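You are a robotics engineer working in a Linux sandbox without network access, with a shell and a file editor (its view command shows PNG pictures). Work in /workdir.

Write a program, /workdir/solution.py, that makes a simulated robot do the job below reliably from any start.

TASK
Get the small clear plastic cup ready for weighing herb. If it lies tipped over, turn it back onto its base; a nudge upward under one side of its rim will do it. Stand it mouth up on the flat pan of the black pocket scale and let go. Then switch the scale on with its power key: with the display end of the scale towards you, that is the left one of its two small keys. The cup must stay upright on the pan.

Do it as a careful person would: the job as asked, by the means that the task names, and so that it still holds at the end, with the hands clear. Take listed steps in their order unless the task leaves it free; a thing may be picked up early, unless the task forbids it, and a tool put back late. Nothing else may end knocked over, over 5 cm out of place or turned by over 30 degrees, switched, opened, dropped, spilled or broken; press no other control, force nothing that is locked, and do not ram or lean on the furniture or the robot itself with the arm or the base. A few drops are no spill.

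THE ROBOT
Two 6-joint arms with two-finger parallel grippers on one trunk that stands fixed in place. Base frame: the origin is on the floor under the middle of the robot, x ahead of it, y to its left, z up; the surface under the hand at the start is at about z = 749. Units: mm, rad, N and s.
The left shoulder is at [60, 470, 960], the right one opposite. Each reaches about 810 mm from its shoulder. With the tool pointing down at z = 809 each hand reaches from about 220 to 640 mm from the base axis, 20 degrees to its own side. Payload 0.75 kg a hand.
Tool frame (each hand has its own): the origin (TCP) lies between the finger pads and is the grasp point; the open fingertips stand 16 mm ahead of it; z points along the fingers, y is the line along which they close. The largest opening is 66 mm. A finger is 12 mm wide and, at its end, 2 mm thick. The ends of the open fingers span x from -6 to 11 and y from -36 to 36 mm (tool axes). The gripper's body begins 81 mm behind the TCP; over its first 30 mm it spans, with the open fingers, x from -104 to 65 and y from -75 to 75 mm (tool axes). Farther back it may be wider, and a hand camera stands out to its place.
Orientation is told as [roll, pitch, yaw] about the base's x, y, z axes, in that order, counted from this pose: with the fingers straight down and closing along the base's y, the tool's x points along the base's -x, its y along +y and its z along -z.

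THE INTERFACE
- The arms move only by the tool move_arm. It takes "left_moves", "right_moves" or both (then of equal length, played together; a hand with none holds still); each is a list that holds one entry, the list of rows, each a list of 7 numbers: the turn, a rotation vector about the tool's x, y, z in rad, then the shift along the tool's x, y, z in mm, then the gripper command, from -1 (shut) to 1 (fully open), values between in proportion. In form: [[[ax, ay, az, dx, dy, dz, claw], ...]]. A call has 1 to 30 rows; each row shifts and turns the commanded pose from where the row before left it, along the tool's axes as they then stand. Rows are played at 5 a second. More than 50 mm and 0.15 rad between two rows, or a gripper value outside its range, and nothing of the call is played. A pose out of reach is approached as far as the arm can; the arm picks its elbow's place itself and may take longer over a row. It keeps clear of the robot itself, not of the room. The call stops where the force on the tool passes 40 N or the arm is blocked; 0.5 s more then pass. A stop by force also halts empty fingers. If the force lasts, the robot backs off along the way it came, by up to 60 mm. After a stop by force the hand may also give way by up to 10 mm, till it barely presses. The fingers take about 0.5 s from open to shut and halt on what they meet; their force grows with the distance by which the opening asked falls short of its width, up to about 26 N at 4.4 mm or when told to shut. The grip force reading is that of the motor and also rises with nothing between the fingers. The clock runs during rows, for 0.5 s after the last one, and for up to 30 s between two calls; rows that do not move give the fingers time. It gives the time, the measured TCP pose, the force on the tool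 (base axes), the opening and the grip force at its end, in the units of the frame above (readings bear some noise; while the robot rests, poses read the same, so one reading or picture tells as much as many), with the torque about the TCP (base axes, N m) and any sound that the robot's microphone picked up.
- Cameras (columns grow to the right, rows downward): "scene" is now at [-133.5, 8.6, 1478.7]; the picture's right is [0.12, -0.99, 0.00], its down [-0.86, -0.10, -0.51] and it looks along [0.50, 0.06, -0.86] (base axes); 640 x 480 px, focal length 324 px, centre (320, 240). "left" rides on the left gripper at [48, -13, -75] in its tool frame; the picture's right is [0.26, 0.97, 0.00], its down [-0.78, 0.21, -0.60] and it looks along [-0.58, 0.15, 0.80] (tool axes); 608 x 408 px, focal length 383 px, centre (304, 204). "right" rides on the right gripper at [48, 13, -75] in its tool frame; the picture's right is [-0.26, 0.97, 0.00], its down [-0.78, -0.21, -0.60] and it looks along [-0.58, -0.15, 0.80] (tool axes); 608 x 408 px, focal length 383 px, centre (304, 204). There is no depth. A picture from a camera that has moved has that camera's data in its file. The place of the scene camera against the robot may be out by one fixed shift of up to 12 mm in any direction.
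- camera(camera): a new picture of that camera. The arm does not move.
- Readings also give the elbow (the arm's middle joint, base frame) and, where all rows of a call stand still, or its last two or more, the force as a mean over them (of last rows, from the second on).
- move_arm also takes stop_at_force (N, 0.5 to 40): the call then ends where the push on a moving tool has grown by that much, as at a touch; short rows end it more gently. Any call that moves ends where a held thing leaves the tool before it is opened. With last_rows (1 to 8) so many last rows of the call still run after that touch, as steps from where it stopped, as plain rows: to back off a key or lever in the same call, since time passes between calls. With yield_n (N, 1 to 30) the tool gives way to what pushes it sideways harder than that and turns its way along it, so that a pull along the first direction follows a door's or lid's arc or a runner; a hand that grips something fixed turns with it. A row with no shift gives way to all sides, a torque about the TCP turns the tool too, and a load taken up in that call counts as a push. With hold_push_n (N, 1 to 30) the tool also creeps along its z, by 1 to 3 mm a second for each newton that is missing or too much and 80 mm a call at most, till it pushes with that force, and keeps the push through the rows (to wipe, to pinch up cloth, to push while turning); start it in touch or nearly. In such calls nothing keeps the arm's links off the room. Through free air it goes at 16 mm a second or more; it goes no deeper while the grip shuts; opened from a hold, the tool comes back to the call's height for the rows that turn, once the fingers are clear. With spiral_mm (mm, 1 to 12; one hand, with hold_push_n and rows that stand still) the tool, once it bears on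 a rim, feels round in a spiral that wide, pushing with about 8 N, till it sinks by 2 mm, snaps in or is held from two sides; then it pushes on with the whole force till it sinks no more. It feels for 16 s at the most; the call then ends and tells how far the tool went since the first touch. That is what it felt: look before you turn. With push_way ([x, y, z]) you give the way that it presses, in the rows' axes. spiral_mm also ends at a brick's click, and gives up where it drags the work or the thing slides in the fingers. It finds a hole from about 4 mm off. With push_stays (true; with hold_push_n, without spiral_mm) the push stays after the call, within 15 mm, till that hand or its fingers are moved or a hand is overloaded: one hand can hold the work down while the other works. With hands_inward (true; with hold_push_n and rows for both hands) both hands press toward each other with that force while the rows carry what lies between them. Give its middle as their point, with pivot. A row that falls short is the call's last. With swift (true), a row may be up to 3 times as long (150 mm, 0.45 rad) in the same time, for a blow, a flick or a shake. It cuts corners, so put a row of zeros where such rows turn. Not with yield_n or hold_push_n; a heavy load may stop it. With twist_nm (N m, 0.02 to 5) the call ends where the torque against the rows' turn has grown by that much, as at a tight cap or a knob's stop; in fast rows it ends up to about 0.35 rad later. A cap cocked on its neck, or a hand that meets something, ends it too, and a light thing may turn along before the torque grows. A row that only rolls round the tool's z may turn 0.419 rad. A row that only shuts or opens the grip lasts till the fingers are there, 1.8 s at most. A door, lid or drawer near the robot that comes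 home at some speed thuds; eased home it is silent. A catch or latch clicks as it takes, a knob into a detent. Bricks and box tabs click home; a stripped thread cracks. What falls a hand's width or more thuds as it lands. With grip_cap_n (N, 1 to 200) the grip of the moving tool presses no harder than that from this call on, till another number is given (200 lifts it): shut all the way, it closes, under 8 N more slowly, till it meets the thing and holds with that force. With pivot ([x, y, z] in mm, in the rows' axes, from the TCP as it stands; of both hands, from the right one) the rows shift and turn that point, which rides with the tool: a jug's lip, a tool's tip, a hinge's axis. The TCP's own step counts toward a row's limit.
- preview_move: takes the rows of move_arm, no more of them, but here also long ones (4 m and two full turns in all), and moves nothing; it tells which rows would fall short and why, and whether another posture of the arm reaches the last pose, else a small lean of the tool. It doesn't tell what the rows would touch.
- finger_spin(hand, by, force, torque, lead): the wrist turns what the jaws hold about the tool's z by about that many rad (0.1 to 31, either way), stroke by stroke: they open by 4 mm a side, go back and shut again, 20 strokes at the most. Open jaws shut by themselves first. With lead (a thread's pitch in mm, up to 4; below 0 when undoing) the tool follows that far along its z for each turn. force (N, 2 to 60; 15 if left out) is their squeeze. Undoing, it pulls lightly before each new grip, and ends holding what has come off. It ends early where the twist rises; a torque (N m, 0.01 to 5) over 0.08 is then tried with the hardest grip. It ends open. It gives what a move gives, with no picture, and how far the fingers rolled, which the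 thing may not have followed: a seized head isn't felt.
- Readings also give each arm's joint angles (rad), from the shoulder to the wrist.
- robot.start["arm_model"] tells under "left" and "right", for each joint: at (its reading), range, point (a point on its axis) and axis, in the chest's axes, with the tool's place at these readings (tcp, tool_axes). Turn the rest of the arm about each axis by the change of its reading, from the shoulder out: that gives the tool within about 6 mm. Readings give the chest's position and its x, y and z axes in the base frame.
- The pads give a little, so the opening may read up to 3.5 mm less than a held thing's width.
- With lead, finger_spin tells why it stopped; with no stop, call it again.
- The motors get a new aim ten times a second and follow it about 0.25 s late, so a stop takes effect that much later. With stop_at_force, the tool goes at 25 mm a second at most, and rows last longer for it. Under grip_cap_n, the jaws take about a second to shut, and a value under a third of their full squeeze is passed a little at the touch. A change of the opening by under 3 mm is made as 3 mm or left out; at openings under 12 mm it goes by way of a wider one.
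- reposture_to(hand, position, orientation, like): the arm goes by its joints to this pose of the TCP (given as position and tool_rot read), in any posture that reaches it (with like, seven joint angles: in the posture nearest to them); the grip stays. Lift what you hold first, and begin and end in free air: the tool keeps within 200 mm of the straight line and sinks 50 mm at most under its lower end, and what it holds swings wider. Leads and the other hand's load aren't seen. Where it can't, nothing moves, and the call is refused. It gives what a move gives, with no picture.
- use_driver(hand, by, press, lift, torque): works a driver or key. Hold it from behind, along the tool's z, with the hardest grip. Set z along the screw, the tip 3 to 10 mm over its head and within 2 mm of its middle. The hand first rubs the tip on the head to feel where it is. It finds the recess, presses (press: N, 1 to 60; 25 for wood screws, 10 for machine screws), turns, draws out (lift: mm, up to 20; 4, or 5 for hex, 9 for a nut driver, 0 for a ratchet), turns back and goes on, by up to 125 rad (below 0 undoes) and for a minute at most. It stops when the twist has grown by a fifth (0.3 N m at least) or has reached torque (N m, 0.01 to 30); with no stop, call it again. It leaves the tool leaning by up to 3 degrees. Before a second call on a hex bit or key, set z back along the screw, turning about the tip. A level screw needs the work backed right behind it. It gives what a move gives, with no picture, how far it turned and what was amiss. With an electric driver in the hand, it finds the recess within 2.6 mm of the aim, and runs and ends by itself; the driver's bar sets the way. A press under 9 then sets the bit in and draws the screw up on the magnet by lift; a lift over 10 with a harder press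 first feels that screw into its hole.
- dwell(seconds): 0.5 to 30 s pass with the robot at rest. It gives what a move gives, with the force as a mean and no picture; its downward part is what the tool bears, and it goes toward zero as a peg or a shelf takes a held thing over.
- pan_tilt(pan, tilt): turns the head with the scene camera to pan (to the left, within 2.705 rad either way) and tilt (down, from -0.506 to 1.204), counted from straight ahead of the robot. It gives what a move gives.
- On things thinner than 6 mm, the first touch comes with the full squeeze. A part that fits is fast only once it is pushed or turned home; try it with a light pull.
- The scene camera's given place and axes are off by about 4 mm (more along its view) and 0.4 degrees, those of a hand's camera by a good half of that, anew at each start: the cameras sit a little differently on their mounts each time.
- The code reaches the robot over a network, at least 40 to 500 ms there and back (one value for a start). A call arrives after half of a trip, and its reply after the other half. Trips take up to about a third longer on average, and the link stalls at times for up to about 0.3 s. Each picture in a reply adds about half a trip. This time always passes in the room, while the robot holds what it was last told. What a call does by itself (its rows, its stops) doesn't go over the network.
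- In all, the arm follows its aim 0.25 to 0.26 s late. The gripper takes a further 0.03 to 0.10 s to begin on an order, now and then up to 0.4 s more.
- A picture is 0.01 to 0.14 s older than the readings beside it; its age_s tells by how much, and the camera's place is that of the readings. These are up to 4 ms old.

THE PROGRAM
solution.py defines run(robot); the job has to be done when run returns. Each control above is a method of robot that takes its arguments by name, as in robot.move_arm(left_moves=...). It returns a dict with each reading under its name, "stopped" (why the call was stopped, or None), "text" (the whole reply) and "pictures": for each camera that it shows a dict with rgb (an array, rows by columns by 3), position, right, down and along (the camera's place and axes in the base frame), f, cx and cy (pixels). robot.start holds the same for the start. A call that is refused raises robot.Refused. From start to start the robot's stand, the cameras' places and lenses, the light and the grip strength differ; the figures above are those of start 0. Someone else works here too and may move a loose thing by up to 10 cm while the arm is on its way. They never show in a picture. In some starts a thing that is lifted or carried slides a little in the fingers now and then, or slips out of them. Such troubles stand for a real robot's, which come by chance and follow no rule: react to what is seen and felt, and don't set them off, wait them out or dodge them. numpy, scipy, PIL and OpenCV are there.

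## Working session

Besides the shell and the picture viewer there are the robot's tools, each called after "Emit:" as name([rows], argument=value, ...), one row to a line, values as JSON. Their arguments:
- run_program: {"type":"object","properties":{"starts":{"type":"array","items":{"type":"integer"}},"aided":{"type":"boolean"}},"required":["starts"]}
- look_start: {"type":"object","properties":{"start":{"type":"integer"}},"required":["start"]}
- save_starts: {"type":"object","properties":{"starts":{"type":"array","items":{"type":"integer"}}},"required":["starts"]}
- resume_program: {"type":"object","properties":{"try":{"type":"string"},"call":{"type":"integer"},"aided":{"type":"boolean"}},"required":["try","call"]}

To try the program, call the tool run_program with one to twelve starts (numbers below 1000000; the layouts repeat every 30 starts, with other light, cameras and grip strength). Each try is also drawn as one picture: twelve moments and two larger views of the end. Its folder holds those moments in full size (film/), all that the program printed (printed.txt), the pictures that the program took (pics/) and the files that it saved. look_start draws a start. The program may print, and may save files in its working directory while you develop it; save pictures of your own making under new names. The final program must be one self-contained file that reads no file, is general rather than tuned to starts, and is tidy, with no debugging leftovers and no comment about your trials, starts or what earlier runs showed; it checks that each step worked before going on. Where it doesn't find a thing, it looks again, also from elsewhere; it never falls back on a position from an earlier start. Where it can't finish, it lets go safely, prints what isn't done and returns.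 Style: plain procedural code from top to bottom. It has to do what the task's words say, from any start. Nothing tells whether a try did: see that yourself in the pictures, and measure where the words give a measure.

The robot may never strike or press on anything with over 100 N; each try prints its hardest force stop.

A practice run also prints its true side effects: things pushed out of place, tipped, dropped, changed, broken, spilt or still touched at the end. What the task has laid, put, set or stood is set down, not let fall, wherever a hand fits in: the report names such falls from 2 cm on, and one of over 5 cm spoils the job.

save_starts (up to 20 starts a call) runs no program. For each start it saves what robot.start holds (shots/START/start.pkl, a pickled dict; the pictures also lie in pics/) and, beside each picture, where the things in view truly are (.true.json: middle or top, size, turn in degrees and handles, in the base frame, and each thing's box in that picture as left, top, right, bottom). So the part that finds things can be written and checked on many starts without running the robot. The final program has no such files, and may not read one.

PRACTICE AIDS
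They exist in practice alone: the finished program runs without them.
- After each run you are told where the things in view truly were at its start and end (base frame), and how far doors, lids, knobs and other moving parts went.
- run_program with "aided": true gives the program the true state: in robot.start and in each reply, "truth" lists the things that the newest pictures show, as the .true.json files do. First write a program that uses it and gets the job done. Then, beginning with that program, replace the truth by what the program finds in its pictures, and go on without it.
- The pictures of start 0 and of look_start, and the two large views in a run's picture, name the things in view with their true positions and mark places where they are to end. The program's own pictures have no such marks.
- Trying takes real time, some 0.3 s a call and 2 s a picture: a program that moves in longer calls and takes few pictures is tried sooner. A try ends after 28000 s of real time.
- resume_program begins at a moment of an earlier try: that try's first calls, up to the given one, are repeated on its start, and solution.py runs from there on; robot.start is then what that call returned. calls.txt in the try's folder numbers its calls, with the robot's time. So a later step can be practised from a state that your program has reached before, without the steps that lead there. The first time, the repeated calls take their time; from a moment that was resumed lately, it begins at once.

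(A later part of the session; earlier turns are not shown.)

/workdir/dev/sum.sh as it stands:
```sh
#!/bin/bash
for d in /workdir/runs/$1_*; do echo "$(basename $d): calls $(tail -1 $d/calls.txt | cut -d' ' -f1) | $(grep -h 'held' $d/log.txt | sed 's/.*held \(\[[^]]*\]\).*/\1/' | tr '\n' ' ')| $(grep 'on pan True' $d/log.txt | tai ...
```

Emit:
run_program(starts=[9,10,11,12,13,14,15,16,17,18,19,20], aided=true)

```text
start 9: the program ran to its end; ended at 81 s after 60 calls; force stops 0; side effects: none; picture: runs/012_start9/film.png
truly, at the start (base frame, mm): weighing cup middle [463.0, 64.0, 767.0], turned -158.0 degrees; scale pan top [492.0, -50.0, 763.0], turned -90.0 degrees; scale power key middle [456.0, -32.0, 761.0], slid to -0.0 (shut 0.0, open 1.0); scale tare key middle [456.0, -68.0, 761.0], slid to -0.0 (shut 0.0, open 1.0); dial middle [450.0, 160.0, 797.0], turned to -0.0 degrees (shut 0.0, open 355.0); pocket scale middle [480.0, -50.0, 756.0], turned -90.0 degrees; kitchen timer middle [450.0, 160.0, 766.0], turned -90.0 degrees; wooden pestle middle [713.0, -273.0, 766.0], turned 16.0 degrees; tea bag middle [610.0, 295.0, 753.0]
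truly, at the end (base frame, mm): weighing cup middle [493.0, -48.0, 781.0], turned -116.0 degrees; scale pan top [493.0, -50.0, 763.0], turned -90.0 degrees; dial middle [450.0, 160.0, 797.0], turned to -0.0 degrees (shut 0.0, open 355.0); kitchen timer middle [450.0, 160.0, 766.0], turned -90.0 degrees; scale tare key middle [456.0, -68.0, 761.0], slid to -0.0 (shut 0.0, open 1.0); tea bag middle [610.0, 295.0, 753.0]; pocket scale middle [480.0, -50.0, 756.0], turned -90.0 degrees
truly, parts that move: scale power key slides from 0 (shut) to 1 (open) mm: -0 at the start, -0 to 1 on the way, -0 at the end; scale tare key slides from 0 (shut) to 1 (open) mm: -0 at the start, -0 to -0 on the way, -0 at the end; dial turns from 0 (shut) to 355 (open) degrees: -0 at the start, -0 to -0 on the way, -0 at the end
The cup stands on the pan and the scale is on.

start 10: the program ran to its end; ended at 93 s after 58 calls; force stops 0; side effects: none; picture: runs/012_start10/film.png
truly, at the start (base frame, mm): weighing cup middle [363.0, 14.0, 767.0], turned -158.0 degrees; scale pan top [392.0, -100.0, 763.0], turned -90.0 degrees; dial middle [350.0, 110.0, 797.0], turned to -0.0 degrees (shut 0.0, open 355.0); pocket scale middle [380.0, -100.0, 756.0], turned -90.0 degrees; kitchen timer middle [350.0, 110.0, 766.0], turned -90.0 degrees; wooden pestle middle [613.0, -323.0, 766.0], turned 16.0 degrees; spare plastic liner sheet middle [565.0, 71.0, 749.0], its own corners [[455.0, 156.0, 749.0], [455.0, -14.0, 749.0], [675.0, -14.0, 750.0], [675.0, 156.0, 749.0]], 100% lying open; tea bag middle [510.0, 245.0, 753.0]; sealed sachet middle [713.0, -163.0, 797.0], turned -94.0 degrees; sealed sachet middle [713.0, -155.0, 797.0], turned -94.0 degrees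; sealed sachet middle [714.0, -181.0, 797.0], turned -94.0 degrees; sealed sachet middle [713.0, -151.0, 796.0], turned -94.0 degrees; sealed sachet middle [714.0, -159.0, 796.0], turned -94.0 degrees; sealed sachet middle [715.0, -185.0, 796.0], turned -94.0 degrees; sealed sachet middle [716.0, -177.0, 796.0], turned -94.0 degrees; sealed sachet middle [716.0, -173.0, 797.0], turned -94.0 degrees
truly, at the end (base frame, mm): weighing cup middle [392.0, -102.0, 781.0], turned -114.0 degrees; scale pan top [393.0, -100.0, 763.0], turned -90.0 degrees; scale power key middle [356.0, -82.0, 761.0], slid to -0.0 (shut 0.0, open 1.0); dial middle [350.0, 110.0, 797.0], turned to -0.0 degrees (shut 0.0, open 355.0); scale tare key middle [356.0, -118.0, 761.0], slid to -0.0 (shut 0.0, open 1.0); kitchen timer middle [350.0, 110.0, 766.0], turned -90.0 degrees; pocket scale middle [380.0, -100.0, 756.0], turned -90.0 degrees; tea bag middle [510.0, 245.0, 753.0]; sponge middle [515.0, 455.0, 765.0]; wooden pestle middle [613.0, -323.0, 766.0], turned 16.0 degrees; tea bag middle [600.0, 235.0, 753.0]; wooden mortar middle [596.0, -524.0, 805.0], turned -90.0 degrees
truly, parts that move: dial turns from 0 (shut) to 355 (open) degrees: -0 at the start, -0 to -0 on the way, -0 at the end; scale power key slides from 0 (shut) to 1 (open) mm: -0 at the start, -0 to 1 on the way, -0 at the end; scale tare key slides from 0 (shut) to 1 (open) mm: -0 at the start, -0 to -0 on the way, -0 at the end
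The cup stands on the pan and the scale is on.

start 11: the program ran to its end; ended at 79 s after 57 calls; force stops 0; side effects: none; picture: runs/012_start11/film.png
truly, at the start (base frame, mm): weighing cup middle [413.0, 14.0, 767.0], turned -158.0 degrees; scale pan top [442.0, -100.0, 763.0], turned -90.0 degrees; scale power key middle [406.0, -82.0, 761.0], slid to -0.0 (shut 0.0, open 1.0); dial middle [400.0, 110.0, 797.0], turned to -0.0 degrees (shut 0.0, open 355.0); kitchen timer middle [400.0, 110.0, 766.0], turned -90.0 degrees; scale tare key middle [406.0, -118.0, 761.0], slid to -0.0 (shut 0.0, open 1.0); pocket scale middle [430.0, -100.0, 756.0], turned -90.0 degrees; tea bag middle [560.0, 245.0, 753.0]; spare plastic liner sheet middle [615.0, 71.0, 749.0], its own corners [[505.0, 156.0, 749.0], [505.0, -14.0, 749.0], [725.0, -14.0, 750.0], [725.0, 156.0, 749.0]], 100% lying open; tea bag middle [650.0, 235.0, 753.0]; wooden pestle middle [663.0, -323.0, 766.0], turned 16.0 degrees; sponge middle [565.0, 455.0, 765.0]; open filter bag middle [750.0, 295.0, 784.0]; filling beaker middle [750.0, 295.0, 772.0], turned -90.0 degrees; sealed sachet middle [773.0, -37.0, 797.0], turned -94.0 degrees; sealed sachet middle [772.0, -41.0, 797.0], turned -94.0 degrees
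truly, at the end (base frame, mm): weighing cup middle [445.0, -95.0, 781.0], turned -113.0 degrees; scale pan top [443.0, -100.0, 763.0], turned -90.0 degrees; scale power key middle [406.0, -82.0, 761.0], slid to -0.0 (shut 0.0, open 1.0); dial middle [400.0, 110.0, 797.0], turned to -0.0 degrees (shut 0.0, open 355.0); scale tare key middle [406.0, -118.0, 761.0], slid to -0.0 (shut 0.0, open 1.0); kitchen timer middle [400.0, 110.0, 766.0], turned -90.0 degrees; pocket scale middle [430.0, -100.0, 756.0], turned -90.0 degrees; tea bag middle [560.0, 245.0, 753.0]; sponge middle [565.0, 455.0, 765.0]; wooden pestle middle [663.0, -323.0, 766.0], turned 16.0 degrees
truly, parts that move: scale power key slides from 0 (shut) to 1 (open) mm: -0 at the start, -0 to 1 on the way, -0 at the end; dial turns from 0 (shut) to 355 (open) degrees: -0 at the start, -0 to -0 on the way, -0 at the end; scale tare key slides from 0 (shut) to 1 (open) mm: -0 at the start, -0 to -0 on the way, -0 at the end
The cup stands on the pan and the scale is on.

start 12: the program ran to its end; ended at 91 s after 58 calls; force stops 0; side effects: none; picture: runs/012_start12/film.png
truly, at the start (base frame, mm): weighing cup middle [363.0, 64.0, 767.0], turned -158.0 degrees; scale pan top [392.0, -50.0, 763.0], turned -90.0 degrees; scale power key middle [356.0, -32.0, 761.0], slid to -0.0 (shut 0.0, open 1.0); dial middle [350.0, 160.0, 797.0], turned to -0.0 degrees (shut 0.0, open 355.0); scale tare key middle [356.0, -68.0, 761.0], slid to -0.0 (shut 0.0, open 1.0); pocket scale middle [380.0, -50.0, 756.0], turned -90.0 degrees; kitchen timer middle [350.0, 160.0, 766.0], turned -90.0 degrees; tea bag middle [510.0, 295.0, 753.0]; spare plastic liner sheet middle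 [565.0, 121.0, 749.0], its own corners [[455.0, 206.0, 749.0], [455.0, 36.0, 749.0], [675.0, 36.0, 750.0], [675.0, 206.0, 749.0]], 100% lying open; wooden pestle middle [613.0, -273.0, 766.0], turned 16.0 degrees; tea bag middle [600.0, 285.0, 753.0]; sealed sachet middle [713.0, -113.0, 797.0], turned -94.0 degrees; sealed sachet middle [713.0, -105.0, 797.0], turned -94.0 degrees; sealed sachet middle [714.0, -131.0, 797.0], turned -94.0 degrees; sealed sachet middle [713.0, -101.0, 796.0], turned -94.0 degrees; sealed sachet middle [714.0, -109.0, 796.0], turned -94.0 degrees
truly, at the end (base frame, mm): weighing cup middle [395.0, -45.0, 781.0], turned -118.0 degrees; scale pan top [392.0, -50.0, 763.0], turned -90.0 degrees; dial middle [350.0, 160.0, 797.0], turned to -0.0 degrees (shut 0.0, open 355.0); kitchen timer middle [350.0, 160.0, 766.0], turned -90.0 degrees; tea bag middle [510.0, 295.0, 753.0]; pocket scale middle [380.0, -50.0, 756.0], turned -90.0 degrees; sponge middle [515.0, 505.0, 765.0]; wooden mortar middle [596.0, -474.0, 805.0], turned -90.0 degrees; wooden pestle middle [613.0, -273.0, 766.0], turned 16.0 degrees; tea bag middle [600.0, 285.0, 753.0]; spare plastic liner sheet middle [565.0, 121.0, 749.0], its own corners [[455.0, 206.0, 749.0], [455.0, 36.0, 749.0], [675.0, 36.0, 750.0], [675.0, 206.0, 749.0]], 100% lying open
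truly, parts that move: scale power key slides from 0 (shut) to 1 (open) mm: -0 at the start, -0 to 1 on the way, -0 at the end; dial turns from 0 (shut) to 355 (open) degrees: -0 at the start, -0 to -0 on the way, -0 at the end; scale tare key slides from 0 (shut) to 1 (open) mm: -0 at the start, -0 to -0 on the way, -0 at the end
The cup stands on the pan and the scale is on.

start 13: the program ran to its end; ended at 82 s after 55 calls; force stops 0; side effects: none; picture: runs/012_start13/film.png
truly, at the start (base frame, mm): weighing cup middle [463.0, 64.0, 767.0], turned -158.0 degrees; scale pan top [492.0, -50.0, 763.0], turned -90.0 degrees; scale power key middle [456.0, -32.0, 761.0], slid to -0.0 (shut 0.0, open 1.0); scale tare key middle [456.0, -68.0, 761.0], slid to -0.0 (shut 0.0, open 1.0); pocket scale middle [480.0, -50.0, 756.0], turned -90.0 degrees; dial middle [450.0, 160.0, 797.0], turned to -0.0 degrees (shut 0.0, open 355.0); kitchen timer middle [450.0, 160.0, 766.0], turned -90.0 degrees
truly, at the end (base frame, mm): weighing cup middle [494.0, -49.0, 781.0], turned -117.0 degrees; scale pan top [493.0, -50.0, 763.0], turned -90.0 degrees; scale power key middle [456.0, -32.0, 761.0], slid to -0.0 (shut 0.0, open 1.0); dial middle [450.0, 160.0, 797.0], turned to -0.0 degrees (shut 0.0, open 355.0); kitchen timer middle [450.0, 160.0, 766.0], turned -90.0 degrees; scale tare key middle [456.0, -68.0, 761.0], slid to -0.0 (shut 0.0, open 1.0); tea bag middle [610.0, 295.0, 753.0]; pocket scale middle [480.0, -50.0, 756.0], turned -90.0 degrees
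truly, parts that move: scale power key slides from 0 (shut) to 1 (open) mm: -0 at the start, -0 to 1 on the way, -0 at the end; scale tare key slides from 0 (shut) to 1 (open) mm: -0 at the start, -0 to -0 on the way, -0 at the end; dial turns from 0 (shut) to 355 (open) degrees: -0 at the start, -0 to -0 on the way, -0 at the end
The cup stands on the pan and the scale is on.

start 14: the program ran to its end; ended at 77 s after 56 calls; force stops 0; side effects: none; picture: runs/012_start14/film.png
truly, at the start (base frame, mm): weighing cup middle [363.0, 14.0, 767.0], turned -158.0 degrees; scale pan top [392.0, -100.0, 763.0], turned -90.0 degrees; dial middle [350.0, 110.0, 797.0], turned to -0.0 degrees (shut 0.0, open 355.0); kitchen timer middle [350.0, 110.0, 766.0], turned -90.0 degrees; pocket scale middle [380.0, -100.0, 756.0], turned -90.0 degrees; wooden pestle middle [613.0, -323.0, 766.0], turned 16.0 degrees; tea bag middle [510.0, 245.0, 753.0]; spare plastic liner sheet middle [565.0, 71.0, 749.0], its own corners [[455.0, 156.0, 749.0], [455.0, -14.0, 749.0], [675.0, -14.0, 750.0], [675.0, 156.0, 749.0]], 100% lying open; sealed sachet middle [714.0, -181.0, 797.0], turned -94.0 degrees; sealed sachet middle [713.0, -163.0, 797.0], turned -94.0 degrees; sealed sachet middle [715.0, -185.0, 796.0], turned -94.0 degrees; sealed sachet middle [716.0, -177.0, 796.0], turned -94.0 degrees; sealed sachet middle [713.0, -155.0, 797.0], turned -94.0 degrees; sealed sachet middle [716.0, -173.0, 797.0], turned -94.0 degrees; sealed sachet middle [714.0, -159.0, 796.0], turned -94.0 degrees; sealed sachet middle [716.0, -168.0, 797.0], turned -94.0 degrees
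truly, at the end (base frame, mm): weighing cup middle [394.0, -97.0, 781.0], turned -112.0 degrees; scale pan top [393.0, -100.0, 763.0], turned -90.0 degrees; dial middle [350.0, 110.0, 797.0], turned to -0.0 degrees (shut 0.0, open 355.0); kitchen timer middle [350.0, 110.0, 766.0], turned -90.0 degrees; scale tare key middle [356.0, -118.0, 761.0], slid to -0.0 (shut 0.0, open 1.0); pocket scale middle [380.0, -100.0, 756.0], turned -90.0 degrees; tea bag middle [510.0, 245.0, 753.0]; sponge middle [515.0, 455.0, 765.0]; wooden pestle middle [613.0, -323.0, 766.0], turned 16.0 degrees; tea bag middle [600.0, 235.0, 753.0]; wooden mortar middle [596.0, -524.0, 805.0], turned -90.0 degrees
truly, parts that move: dial turns from 0 (shut) to 355 (open) degrees: -0 at the start, -0 to -0 on the way, -0 at the end; scale power key slides from 0 (shut) to 1 (open) mm: -0 at the start, -0 to 1 on the way, -0 at the end; scale tare key slides from 0 (shut) to 1 (open) mm: -0 at the start, -0 to -0 on the way, -0 at the end
The cup stands on the pan and the scale is on.

start 15: the program ran to its end; ended at 154 s after 108 calls; force stops 0; side effects: none; picture: runs/012_start15/film.png
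truly, at the start (base frame, mm): weighing cup middle [413.0, 15.0, 767.0], turned -158.0 degrees; scale pan top [443.0, -100.0, 763.0], turned -90.0 degrees; scale power key middle [406.0, -82.0, 761.0], slid to -0.0 (shut 0.0, open 1.0); dial middle [400.0, 110.0, 797.0], turned to -0.0 degrees (shut 0.0, open 355.0); kitchen timer middle [400.0, 110.0, 766.0], turned -90.0 degrees; scale tare key middle [406.0, -118.0, 761.0], slid to -0.0 (shut 0.0, open 1.0); pocket scale middle [430.0, -100.0, 756.0], turned -90.0 degrees; tea bag middle [560.0, 245.0, 753.0]; spare plastic liner sheet middle [615.0, 71.0, 749.0], its own corners [[505.0, 156.0, 749.0], [505.0, -14.0, 749.0], [725.0, -13.0, 750.0], [725.0, 156.0, 749.0]], 100% lying open; wooden pestle middle [663.0, -323.0, 766.0], turned 16.0 degrees; tea bag middle [650.0, 235.0, 753.0]
truly, at the end (base frame, mm): weighing cup middle [442.0, -100.0, 781.0], turned -104.0 degrees; scale pan top [443.0, -100.0, 763.0], turned -90.0 degrees; scale power key middle [406.0, -82.0, 761.0], slid to -0.0 (shut 0.0, open 1.0); dial middle [398.0, 112.0, 797.0], turned to 0.3 degrees (shut 0.0, open 355.0); kitchen timer middle [398.0, 112.0, 766.0], turned -90.0 degrees; scale tare key middle [406.0, -118.0, 761.0], slid to -0.0 (shut 0.0, open 1.0); pocket scale middle [430.0, -100.0, 756.0], turned -90.0 degrees; tea bag middle [560.0, 245.0, 753.0]; sponge middle [565.0, 455.0, 765.0]
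truly, parts that move: scale power key slides from 0 (shut) to 1 (open) mm: -0 at the start, -0 to 1 on the way, -0 at the end; dial turns from 0 (shut) to 355 (open) degrees: -0 at the start, -0 to 0.4 on the way, 0.3 at the end; scale tare key slides from 0 (shut) to 1 (open) mm: -0 at the start, -0 to -0 on the way, -0 at the end
The cup stands on the pan and the scale is on.

start 16: the program ran to its end; ended at 97 s after 63 calls; force stops 0; side effects: none; picture: runs/012_start16/film.png
truly, at the start (base frame, mm): weighing cup middle [363.0, 65.0, 767.0], turned -158.0 degrees; scale pan top [393.0, -50.0, 763.0], turned -90.0 degrees; scale power key middle [356.0, -32.0, 761.0], slid to -0.0 (shut 0.0, open 1.0); dial middle [350.0, 160.0, 797.0], turned to -0.0 degrees (shut 0.0, open 355.0); kitchen timer middle [350.0, 160.0, 766.0], turned -90.0 degrees; scale tare key middle [356.0, -68.0, 761.0], slid to -0.0 (shut 0.0, open 1.0); pocket scale middle [380.0, -50.0, 756.0], turned -90.0 degrees; tea bag middle [510.0, 295.0, 753.0]; spare plastic liner sheet middle [565.0, 121.0, 749.0], its own corners [[455.0, 206.0, 749.0], [455.0, 36.0, 749.0], [675.0, 37.0, 750.0], [675.0, 206.0, 749.0]], 100% lying open; tea bag middle [600.0, 285.0, 753.0]
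truly, at the end (base frame, mm): weighing cup middle [397.0, -49.0, 781.0], turned -115.0 degrees; scale pan top [393.0, -50.0, 763.0], turned -90.0 degrees; dial middle [350.0, 160.0, 797.0], turned to -0.0 degrees (shut 0.0, open 355.0); kitchen timer middle [350.0, 160.0, 766.0], turned -90.0 degrees; tea bag middle [510.0, 295.0, 753.0]; pocket scale middle [381.0, -50.0, 756.0], turned -90.0 degrees; sponge middle [515.0, 505.0, 765.0]; wooden mortar middle [596.0, -474.0, 805.0], turned -90.0 degrees; wooden pestle middle [613.0, -273.0, 766.0], turned 16.0 degrees; tea bag middle [600.0, 285.0, 753.0]; spare plastic liner sheet middle [565.0, 121.0, 749.0], its own corners [[455.0, 206.0, 749.0], [455.0, 36.0, 749.0], [675.0, 37.0, 750.0], [675.0, 206.0, 749.0]], 100% lying open
truly, parts that move: scale power key slides from 0 (shut) to 1 (open) mm: -0 at the start, -0 to 1 on the way, -0 at the end; dial turns from 0 (shut) to 355 (open) degrees: -0 at the start, -0 to -0 on the way, -0 at the end; scale tare key slides from 0 (shut) to 1 (open) mm: -0 at the start, -0 to -0 on the way, -0 at the end
The cup stands on the pan and the scale is on.

start 17: the program ran to its end; ended at 87 s after 60 calls; force stops 0; side effects: none; picture: runs/012_start17/film.png
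truly, at the start (base frame, mm): weighing cup middle [463.0, 64.0, 767.0], turned -158.0 degrees; scale pan top [492.0, -50.0, 763.0], turned -90.0 degrees; scale power key middle [456.0, -32.0, 761.0], slid to -0.0 (shut 0.0, open 1.0); dial middle [450.0, 160.0, 797.0], turned to -0.0 degrees (shut 0.0, open 355.0); scale tare key middle [456.0, -68.0, 761.0], slid to -0.0 (shut 0.0, open 1.0); pocket scale middle [480.0, -50.0, 756.0], turned -90.0 degrees; kitchen timer middle [450.0, 160.0, 766.0], turned -90.0 degrees; tea bag middle [610.0, 295.0, 753.0]; spare plastic liner sheet middle [665.0, 121.0, 749.0], its own corners [[555.0, 206.0, 749.0], [555.0, 36.0, 749.0], [775.0, 36.0, 750.0], [775.0, 206.0, 749.0]], 100% lying open; wooden pestle middle [713.0, -273.0, 766.0], turned 16.0 degrees; tea bag middle [700.0, 285.0, 753.0]; sponge middle [615.0, 505.0, 765.0]
truly, at the end (base frame, mm): weighing cup middle [494.0, -47.0, 781.0], turned -116.0 degrees; scale pan top [493.0, -50.0, 763.0], turned -90.0 degrees; dial middle [450.0, 160.0, 797.0], turned to -0.0 degrees (shut 0.0, open 355.0); kitchen timer middle [450.0, 160.0, 766.0], turned -90.0 degrees; tea bag middle [610.0, 295.0, 753.0]; pocket scale middle [480.0, -50.0, 756.0], turned -90.0 degrees
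truly, parts that move: scale power key slides from 0 (shut) to 1 (open) mm: -0 at the start, -0 to 1 on the way, -0 at the end; dial turns from 0 (shut) to 355 (open) degrees: -0 at the start, -0 to -0 on the way, -0 at the end; scale tare key slides from 0 (shut) to 1 (open) mm: -0 at the start, -0 to -0 on the way, -0 at the end
The cup stands on the pan and the scale is on.

start 18: the program ran to its end; ended at 96 s after 61 calls; force stops 0; side effects: none; picture: runs/012_start18/film.png
truly, at the start (base frame, mm): weighing cup middle [363.0, 14.0, 767.0], turned -158.0 degrees; scale pan top [392.0, -100.0, 763.0], turned -90.0 degrees; dial middle [350.0, 110.0, 797.0], turned to -0.0 degrees (shut 0.0, open 355.0); kitchen timer middle [350.0, 110.0, 766.0], turned -90.0 degrees; pocket scale middle [380.0, -100.0, 756.0], turned -90.0 degrees; wooden pestle middle [613.0, -323.0, 766.0], turned 16.0 degrees; spare plastic liner sheet middle [565.0, 71.0, 749.0], its own corners [[455.0, 156.0, 749.0], [455.0, -14.0, 749.0], [675.0, -14.0, 750.0], [675.0, 156.0, 749.0]], 100% lying open; tea bag middle [510.0, 245.0, 753.0]; wooden mortar middle [596.0, -524.0, 805.0], turned -90.0 degrees; tea bag middle [600.0, 235.0, 753.0]; sealed sachet middle [715.0, -185.0, 796.0], turned -94.0 degrees; sealed sachet middle [714.0, -181.0, 797.0], turned -94.0 degrees; sealed sachet middle [716.0, -177.0, 796.0], turned -94.0 degrees; sealed sachet middle [713.0, -163.0, 797.0], turned -94.0 degrees; sealed sachet middle [716.0, -173.0, 797.0], turned -94.0 degrees; sealed sachet middle [716.0, -168.0, 797.0], turned -94.0 degrees
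truly, at the end (base frame, mm): weighing cup middle [396.0, -100.0, 781.0], turned -114.0 degrees; scale pan top [393.0, -100.0, 763.0], turned -90.0 degrees; scale power key middle [357.0, -82.0, 761.0], slid to -0.0 (shut 0.0, open 1.0); dial middle [350.0, 110.0, 797.0], turned to -0.0 degrees (shut 0.0, open 355.0); scale tare key middle [356.0, -118.0, 761.0], slid to -0.0 (shut 0.0, open 1.0); kitchen timer middle [350.0, 110.0, 766.0], turned -90.0 degrees; pocket scale middle [381.0, -100.0, 756.0], turned -90.0 degrees; tea bag middle [510.0, 245.0, 753.0]; sponge middle [515.0, 455.0, 765.0]; wooden pestle middle [613.0, -323.0, 766.0], turned 16.0 degrees; tea bag middle [600.0, 235.0, 753.0]; wooden mortar middle [596.0, -524.0, 805.0], turned -90.0 degrees
truly, parts that move: dial turns from 0 (shut) to 355 (open) degrees: -0 at the start, -0 to -0 on the way, -0 at the end; scale power key slides from 0 (shut) to 1 (open) mm: -0 at the start, -0 to 1 on the way, -0 at the end; scale tare key slides from 0 (shut) to 1 (open) mm: -0 at the start, -0 to -0 on the way, -0 at the end
The cup stands on the pan and the scale is on.

start 19: the program ran to its end; ended at 95 s after 59 calls; force stops 0; side effects: none; picture: runs/012_start19/film.png
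truly, at the start (base frame, mm): weighing cup middle [413.0, 15.0, 767.0], turned -158.0 degrees; scale pan top [443.0, -100.0, 763.0], turned -90.0 degrees; dial middle [400.0, 110.0, 797.0], turned to -0.0 degrees (shut 0.0, open 355.0); kitchen timer middle [400.0, 110.0, 766.0], turned -90.0 degrees; tea bag middle [560.0, 245.0, 753.0]; wooden pestle middle [663.0, -323.0, 766.0], turned 16.0 degrees; spare plastic liner sheet middle [615.0, 71.0, 749.0], its own corners [[505.0, 156.0, 749.0], [505.0, -14.0, 749.0], [725.0, -13.0, 750.0], [725.0, 156.0, 749.0]], 100% lying open; pocket scale middle [430.0, -100.0, 756.0], turned -90.0 degrees; tea bag middle [650.0, 235.0, 753.0]; wooden mortar middle [646.0, -524.0, 805.0], turned -90.0 degrees; sealed sachet middle [764.0, -181.0, 797.0], turned -94.0 degrees; sealed sachet middle [766.0, -177.0, 796.0], turned -94.0 degrees; sealed sachet middle [763.0, -163.0, 797.0], turned -94.0 degrees; sealed sachet middle [766.0, -173.0, 797.0], turned -94.0 degrees; sealed sachet middle [766.0, -168.0, 797.0], turned -94.0 degrees; sealed sachet middle [764.0, -159.0, 796.0], turned -94.0 degrees
truly, at the end (base frame, mm): weighing cup middle [444.0, -97.0, 781.0], turned -114.0 degrees; scale pan top [443.0, -100.0, 763.0], turned -90.0 degrees; scale power key middle [406.0, -82.0, 761.0], slid to -0.0 (shut 0.0, open 1.0); dial middle [400.0, 110.0, 797.0], turned to -0.0 degrees (shut 0.0, open 355.0); kitchen timer middle [400.0, 110.0, 766.0], turned -90.0 degrees; scale tare key middle [406.0, -118.0, 761.0], slid to -0.0 (shut 0.0, open 1.0); pocket scale middle [430.0, -100.0, 756.0], turned -90.0 degrees; tea bag middle [560.0, 245.0, 753.0]; sponge middle [565.0, 455.0, 765.0]
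truly, parts that move: dial turns from 0 (shut) to 355 (open) degrees: -0 at the start, -0 to -0 on the way, -0 at the end; scale power key slides from 0 (shut) to 1 (open) mm: -0 at the start, -0 to 1 on the way, -0 at the end; scale tare key slides from 0 (shut) to 1 (open) mm: -0 at the start, -0 to -0 on the way, -0 at the end
The cup stands on the pan and the scale is on.

start 20: the program ran to its end; ended at 140 s after 103 calls; force stops 0; side effects: none; picture: runs/012_start20/film.png
truly, at the start (base frame, mm): weighing cup middle [413.0, 14.0, 767.0], turned -158.0 degrees; scale pan top [442.0, -100.0, 763.0], turned -90.0 degrees; scale power key middle [406.0, -82.0, 761.0], slid to -0.0 (shut 0.0, open 1.0); dial middle [400.0, 110.0, 797.0], turned to -0.0 degrees (shut 0.0, open 355.0); kitchen timer middle [400.0, 110.0, 766.0], turned -90.0 degrees; scale tare key middle [406.0, -118.0, 761.0], slid to -0.0 (shut 0.0, open 1.0); pocket scale middle [430.0, -100.0, 756.0], turned -90.0 degrees; tea bag middle [560.0, 245.0, 753.0]; spare plastic liner sheet middle [615.0, 71.0, 749.0], its own corners [[505.0, 156.0, 749.0], [505.0, -14.0, 749.0], [725.0, -14.0, 750.0], [725.0, 156.0, 749.0]], 100% lying open; tea bag middle [650.0, 235.0, 753.0]
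truly, at the end (base frame, mm): weighing cup middle [443.0, -99.0, 781.0], turned -121.0 degrees; scale pan top [443.0, -100.0, 763.0], turned -90.0 degrees; scale power key middle [406.0, -82.0, 761.0], slid to -0.0 (shut 0.0, open 1.0); dial middle [399.0, 111.0, 797.0], turned to 0.0 degrees (shut 0.0, open 355.0); kitchen timer middle [399.0, 111.0, 766.0], turned -90.0 degrees; scale tare key middle [406.0, -118.0, 761.0], slid to -0.0 (shut 0.0, open 1.0); pocket scale middle [430.0, -100.0, 756.0], turned -90.0 degrees; tea bag middle [560.0, 245.0, 753.0]; sponge middle [565.0, 455.0, 765.0]
truly, parts that move: scale power key slides from 0 (shut) to 1 (open) mm: -0 at the start, -0 to 1 on the way, -0 at the end; dial turns from 0 (shut) to 355 (open) degrees: -0 at the start, -0 to 0.1 on the way, 0 at the end; scale tare key slides from 0 (shut) to 1 (open) mm: -0 at the start, -0 to -0 on the way, -0 at the end
The cup stands on the pan and the scale is on.
```

```bash
cd /workdir; dev/sum.sh 012; for s in 15 20; do echo == $s; cut -c1-330 runs/012_start$s/log.txt; done
```

```text
012_start10: calls 58 | [2.5 0.1 0.5] |  [-1.  -2.3  1. ] | The cup stands on the pan and the scale is on. 
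[22]   scale None true ([380.0, -100.0, 756.0], 0, -90.0)
012_start11: calls 57 | [ 1.8  0.  -2.2] |  [1.8 4.4 0.2] | The cup stands on the pan and the scale is on. 
[22]   scale None true ([430.0, -100.0, 756.0], 0, -90.0)
012_start12: calls 58 | [ 3.   0.1 -5.1] |  [2.1 3.7 0.6] | The cup stands on the pan and the scale is on. 
[23]   scale None true ([380.0, -50.0, 756.0], 0, -90.0)
012_start13: calls 55 | [ 2.  -0.1 -0.7] |  [ 1.3 -0.3  0.5] | The cup stands on the pan and the scale is on. 
[21]   scale None true ([480.0, -50.0, 756.0], 0, -90.0)
012_start14: calls 56 | [ 1.2 -0.   0.4] |  [1.1 1.7 0.5] | The cup stands on the pan and the scale is on. 
[22]   scale None true ([380.0, -100.0, 756.0], 0, -90.0)
012_start15: calls 108 | [ 2.8  0.  -0.7] [1.6 0.3 1.9] |  [-0.4 -0.   0.8] | The cup stands on the pan and the scale is on. 
[23]   scale None true ([430.0, -100.0, 756.0], 0, -90.0)
[58]   cup None true ([448.0, -20.0, 767.0], 80, -142.0)
[70] calibrated left [-0.   0.4 -0.3 -1.8  1.1  4.7] 748.7 [-4.5  0.7  4.9]
[70] choose right_cup ('left', -92)
[77] choose seek ('left', -85)
[80]   scale None true ([430.0, -100.0, 756.0], 0, -90.0)
[80] choose seek ('left', -85)
[82] choose move_cup ('left', -85)
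[104] choose seek ('left', -85)
012_start16: calls 63 | [1.3 0.2 0.5] |  [3.8 0.2 0.4] | The cup stands on the pan and the scale is on. 
[23]   scale None true ([380.0, -50.0, 756.0], 0, -90.0)
012_start17: calls 60 | [ 2.4 -0.5  0.3] |  [ 1.5  2.4 -0.2] | The cup stands on the pan and the scale is on. 
[24]   scale None true ([480.0, -50.0, 756.0], 0, -90.0)
012_start18: calls 61 | [3.1 0.  0.6] |  [ 2.7 -0.9  0.9] | The cup stands on the pan and the scale is on. 
[22]   scale None true ([380.0, -100.0, 756.0], 0, -90.0)
012_start19: calls 59 | [ 2.   0.2 -0.3] |  [1.3 1.8 0.4] | The cup stands on the pan and the scale is on. 
[22]   scale None true ([430.0, -100.0, 756.0], 0, -90.0)
012_start20: calls 103 | [ 1.6 -0.   0.3] [ 1.8 -0.1  3.4] |  [0.4 1.  1.5] | The cup stands on the pan and the scale is on. 
[22]   scale None true ([430.0, -100.0, 756.0], 0, -90.0)
[56]   cup None true ([442.0, -26.0, 767.0], 80, -165.0)
[68] calibrated left [-0.   0.1  0.1 -3.2 -1.6  1.4] 750.4 [ 2.4 -1.1 -4.2]
[68] choose right_cup ('left', -89)
[76] choose seek ('left', -85)
[79] choose move_cup ('left', -85)
[99] choose seek ('left', -85)
012_start9: calls 60 | [ 4.5 -0.2 -1.3] |  [0.6 0.8 1.5] | The cup stands on the pan and the scale is on. 
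[21]   scale None true ([480.0, -50.0, 756.0], 0, -90.0)
== 15
[10] calibrated right [-0.   0.4 -0.5  0.6 -0.4 -1.9] 749.1 [ 0.8 -0.1  0.8]
[10] choose seek ('right', 85)
[12]   cup (([414.2,  18.6, 766.3]), -82, 0.17, 1.0, 1.0) true ([413.0, 15.0, 767.0], 80, -158.0)
[12] choose right_cup ('right', 98)
[16]   cup (([414.1,  17.9, 767.4]), -82, 0.17, 1.0, 0.72) true ([413.0, 15.0, 767.0], 80, -158.0)
[20] choose seek ('right', 85)
[23]   cup (([408.2,  52. , 767.6]), -19, 1.0, 0.94, 1.0) true ([407.0, 49.0, 766.0], 0, -113.0)
[23]   scale None true ([430.0, -100.0, 756.0], 0, -90.0)
[24] choose seek ('right', 85)
[26]   scale (([408.5, -96. , 763. ]), 0.6, False) true ([430.0, -100.0, 756.0], 0, -90.0)
[26] on pan False [-36.8 147.7 -13.9]
[26] choose move_cup ('right', 85)
[30]   cup (([408.2,  52.3, 766.3]), -67, 1.0, 0.97, 1.0) true ([407.0, 49.0, 766.0], 0, -113.0)
[33] picked [408.2  52.3 748.8] 38.2
[36]   scale (([409.1, -96.5, 763.1]), 0.8, False) true ([430.0, -100.0, 756.0], 0, -90.0)
[38]   held [ 2.8  0.  -0.7] 37.8 ([445.0, -98.0, 796.0], 1, -114.0)
[44] choose seek ('right', 85)
[47]   cup (([447.8, -96.1, 782. ]), 11, 1.0, 1.0, 1.0) true ([445.0, -99.0, 781.0], 0, -113.0)
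[47]   scale (([408.7, -96.5, 763.5]), 0.7, False) true ([430.0, -100.0, 756.0], 0, -90.0)
[47] on pan True [ 2.6 -0.1 -0.1]
[47] choose press_power_key ('right', -179)
[51]   scale (([407.6, -97.8, 761.1]), 0.3, False) true ([430.0, -100.0, 756.0], 0, -90.0)
[54] choose seek ('right', 85)
[58]   cup None true ([448.0, -20.0, 767.0], 80, -142.0)
[59] choose seek ('right', 85)
[61]   cup (([449.6, -15.8, 765.1]), 88, 0.17, 0.98, 1.0) true ([448.0, -20.0, 767.0], 80, -142.0)
[70] calibrated left [-0.   0.4 -0.3 -1.8  1.1  4.7] 748.7 [-4.5  0.7  4.9]
[70] choose right_cup ('left', -92)
[74]   cup (([451. , -12.7, 766.3]), 88, 0.17, 0.96, 0.67) true ([448.0, -20.0, 767.0], 80, -142.0)
[77] choose seek ('left', -85)
[80]   cup (([449.7, -46.1, 765.7]), 38, 1.0, 0.97, 1.0) true ([446.0, -53.0, 766.0], 0, -104.0)
[80]   scale None true ([430.0, -100.0, 756.0], 0, -90.0)
[80] choose seek ('left', -85)
[82]   scale (([410.1, -93.7, 759.3]), 1.2, True) true ([430.0, -100.0, 756.0], 0, -90.0)
[82] on pan False [  3.2  46.9 -12.1]
[82] choose move_cup ('left', -85)
[86]   cup (([449.9, -46.4, 764.8]), 26, 1.0, 0.97, 1.0) true ([446.0, -53.0, 766.0], 0, -104.0)
[93] picked [449.9 -46.4 747.3] 39.6
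[97]   scale (([410.1, -93.9, 760.5]), 1.3, True) true ([430.0, -100.0, 756.0], 0, -90.0)
[99]   held [1.6 0.3 1.9] 39.6 ([443.0, -100.0, 789.0], 0, -104.0)
[104] choose seek ('left', -85)
[107]   cup (([446.1, -93.2, 779.2]), 63, 1.0, 1.0, 1.0) true ([442.0, -100.0, 781.0], 0, -104.0)
[107]   scale (([410. , -93.9, 759.8]), 1.2, True) true ([430.0, -100.0, 756.0], 0, -90.0)
[107] on pan True [-0.4 -0.   0.8]
== 20
[10] calibrated right [ 0.   0.1 -0.7  2.5 -1.   0.1] 751.3 [-0.3 -0.7  0.1]
[10] choose seek ('right', 85)
[12]   cup (([413.1,  23.3, 767.4]), -82, 0.17, 1.0, 1.0) true ([413.0, 14.0, 767.0], 80, -158.0)
[12] choose right_cup ('right', 98)
[16]   cup (([413.4,  21.6, 769.2]), -81, 0.17, 0.92, 0.72) true ([413.0, 14.0, 767.0], 80, -158.0)
[19] choose seek ('right', 85)
[22]   cup (([406.6,  57.4, 767.5]), 1, 1.0, 0.99, 1.0) true ([407.0, 50.0, 766.0], 0, -115.0)
[22]   scale None true ([430.0, -100.0, 756.0], 0, -90.0)
[23] choose seek ('right', 85)
[25]   scale (([409.1, -91.4, 764.3]), 1.1, False) true ([430.0, -100.0, 756.0], 0, -90.0)
[25] on pan False [-38.9 148.1 -15.3]
[25] choose move_cup ('right', 85)
[29]   cup (([406.8,  57. , 766.4]), 43, 1.0, 0.99, 1.0) true ([407.0, 50.0, 766.0], 0, -115.0)
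[32] picked [406.8  57.  748.9] 38.6
[35]   scale (([409.5, -91.7, 764.3]), 1.1, False) true ([430.0, -100.0, 756.0], 0, -90.0)
[37]   held [ 1.6 -0.   0.3] 38.2 ([442.0, -100.0, 791.0], 0, -114.0)
[41] choose seek ('right', 85)
[44]   cup (([445.8, -89.9, 783.6]), 82, 1.0, 0.99, 1.0) true ([443.0, -98.0, 781.0], 0, -114.0)
[44]   scale (([409. , -91.4, 764.8]), 1.1, False) true ([430.0, -100.0, 756.0], 0, -90.0)
[44] on pan True [0.4 0.9 0.4]
[44] choose press_power_key ('right', -179)
[48]   scale (([407.9, -94. , 762. ]), 1.1, False) true ([430.0, -100.0, 756.0], 0, -90.0)
[52] choose seek ('right', 85)
[56]   cup None true ([442.0, -26.0, 767.0], 80, -165.0)
[57] choose seek ('right', 85)
[59]   cup (([443.6, -17.7, 767.4]), 91, 0.17, 0.94, 1.0) true ([442.0, -26.0, 767.0], 80, -165.0)
[68] calibrated left [-0.   0.1  0.1 -3.2 -1.6  1.4] 750.4 [ 2.4 -1.1 -4.2]
[68] choose right_cup ('left', -89)
[72]   cup (([454.7, -16.1, 767.9]), 92, 0.17, 1.0, 0.82) true ([442.0, -26.0, 767.0], 80, -165.0)
[76] choose seek ('left', -85)
[79]   cup (([456.9, -46.6, 769.4]), -63, 1.0, 1.0, 1.0) true ([444.0, -58.0, 766.0], 0, -121.0)
[79]   scale (([420.1, -90.4, 762.7]), 1.1, True) true ([430.0, -100.0, 756.0], 0, -90.0)
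[79] on pan False [  0.4  43.2 -11.8]
[79] choose move_cup ('left', -85)
[83]   cup (([456.9, -47.4, 768.1]), -30, 1.0, 1.0, 1.0) true ([444.0, -58.0, 766.0], 0, -121.0)
[88] picked [456.9 -47.4 750.6] 40.2
[91]   scale (([419.9, -90.3, 763.6]), 1.1, True) true ([430.0, -100.0, 756.0], 0, -90.0)
[93]   held [ 1.8 -0.1  3.4] 40.0 ([444.0, -99.0, 788.0], 1, -120.0)
[99] choose seek ('left', -85)
[102]   cup (([456.9, -88.5, 783.5]), -8, 1.0, 1.0, 1.0) true ([443.0, -99.0, 781.0], 0, -121.0)
[102]   scale (([420. , -90.1, 763.5]), 1.1, True) true ([430.0, -100.0, 756.0], 0, -90.0)
[102] on pan True [0.4 1.  1.5]
```

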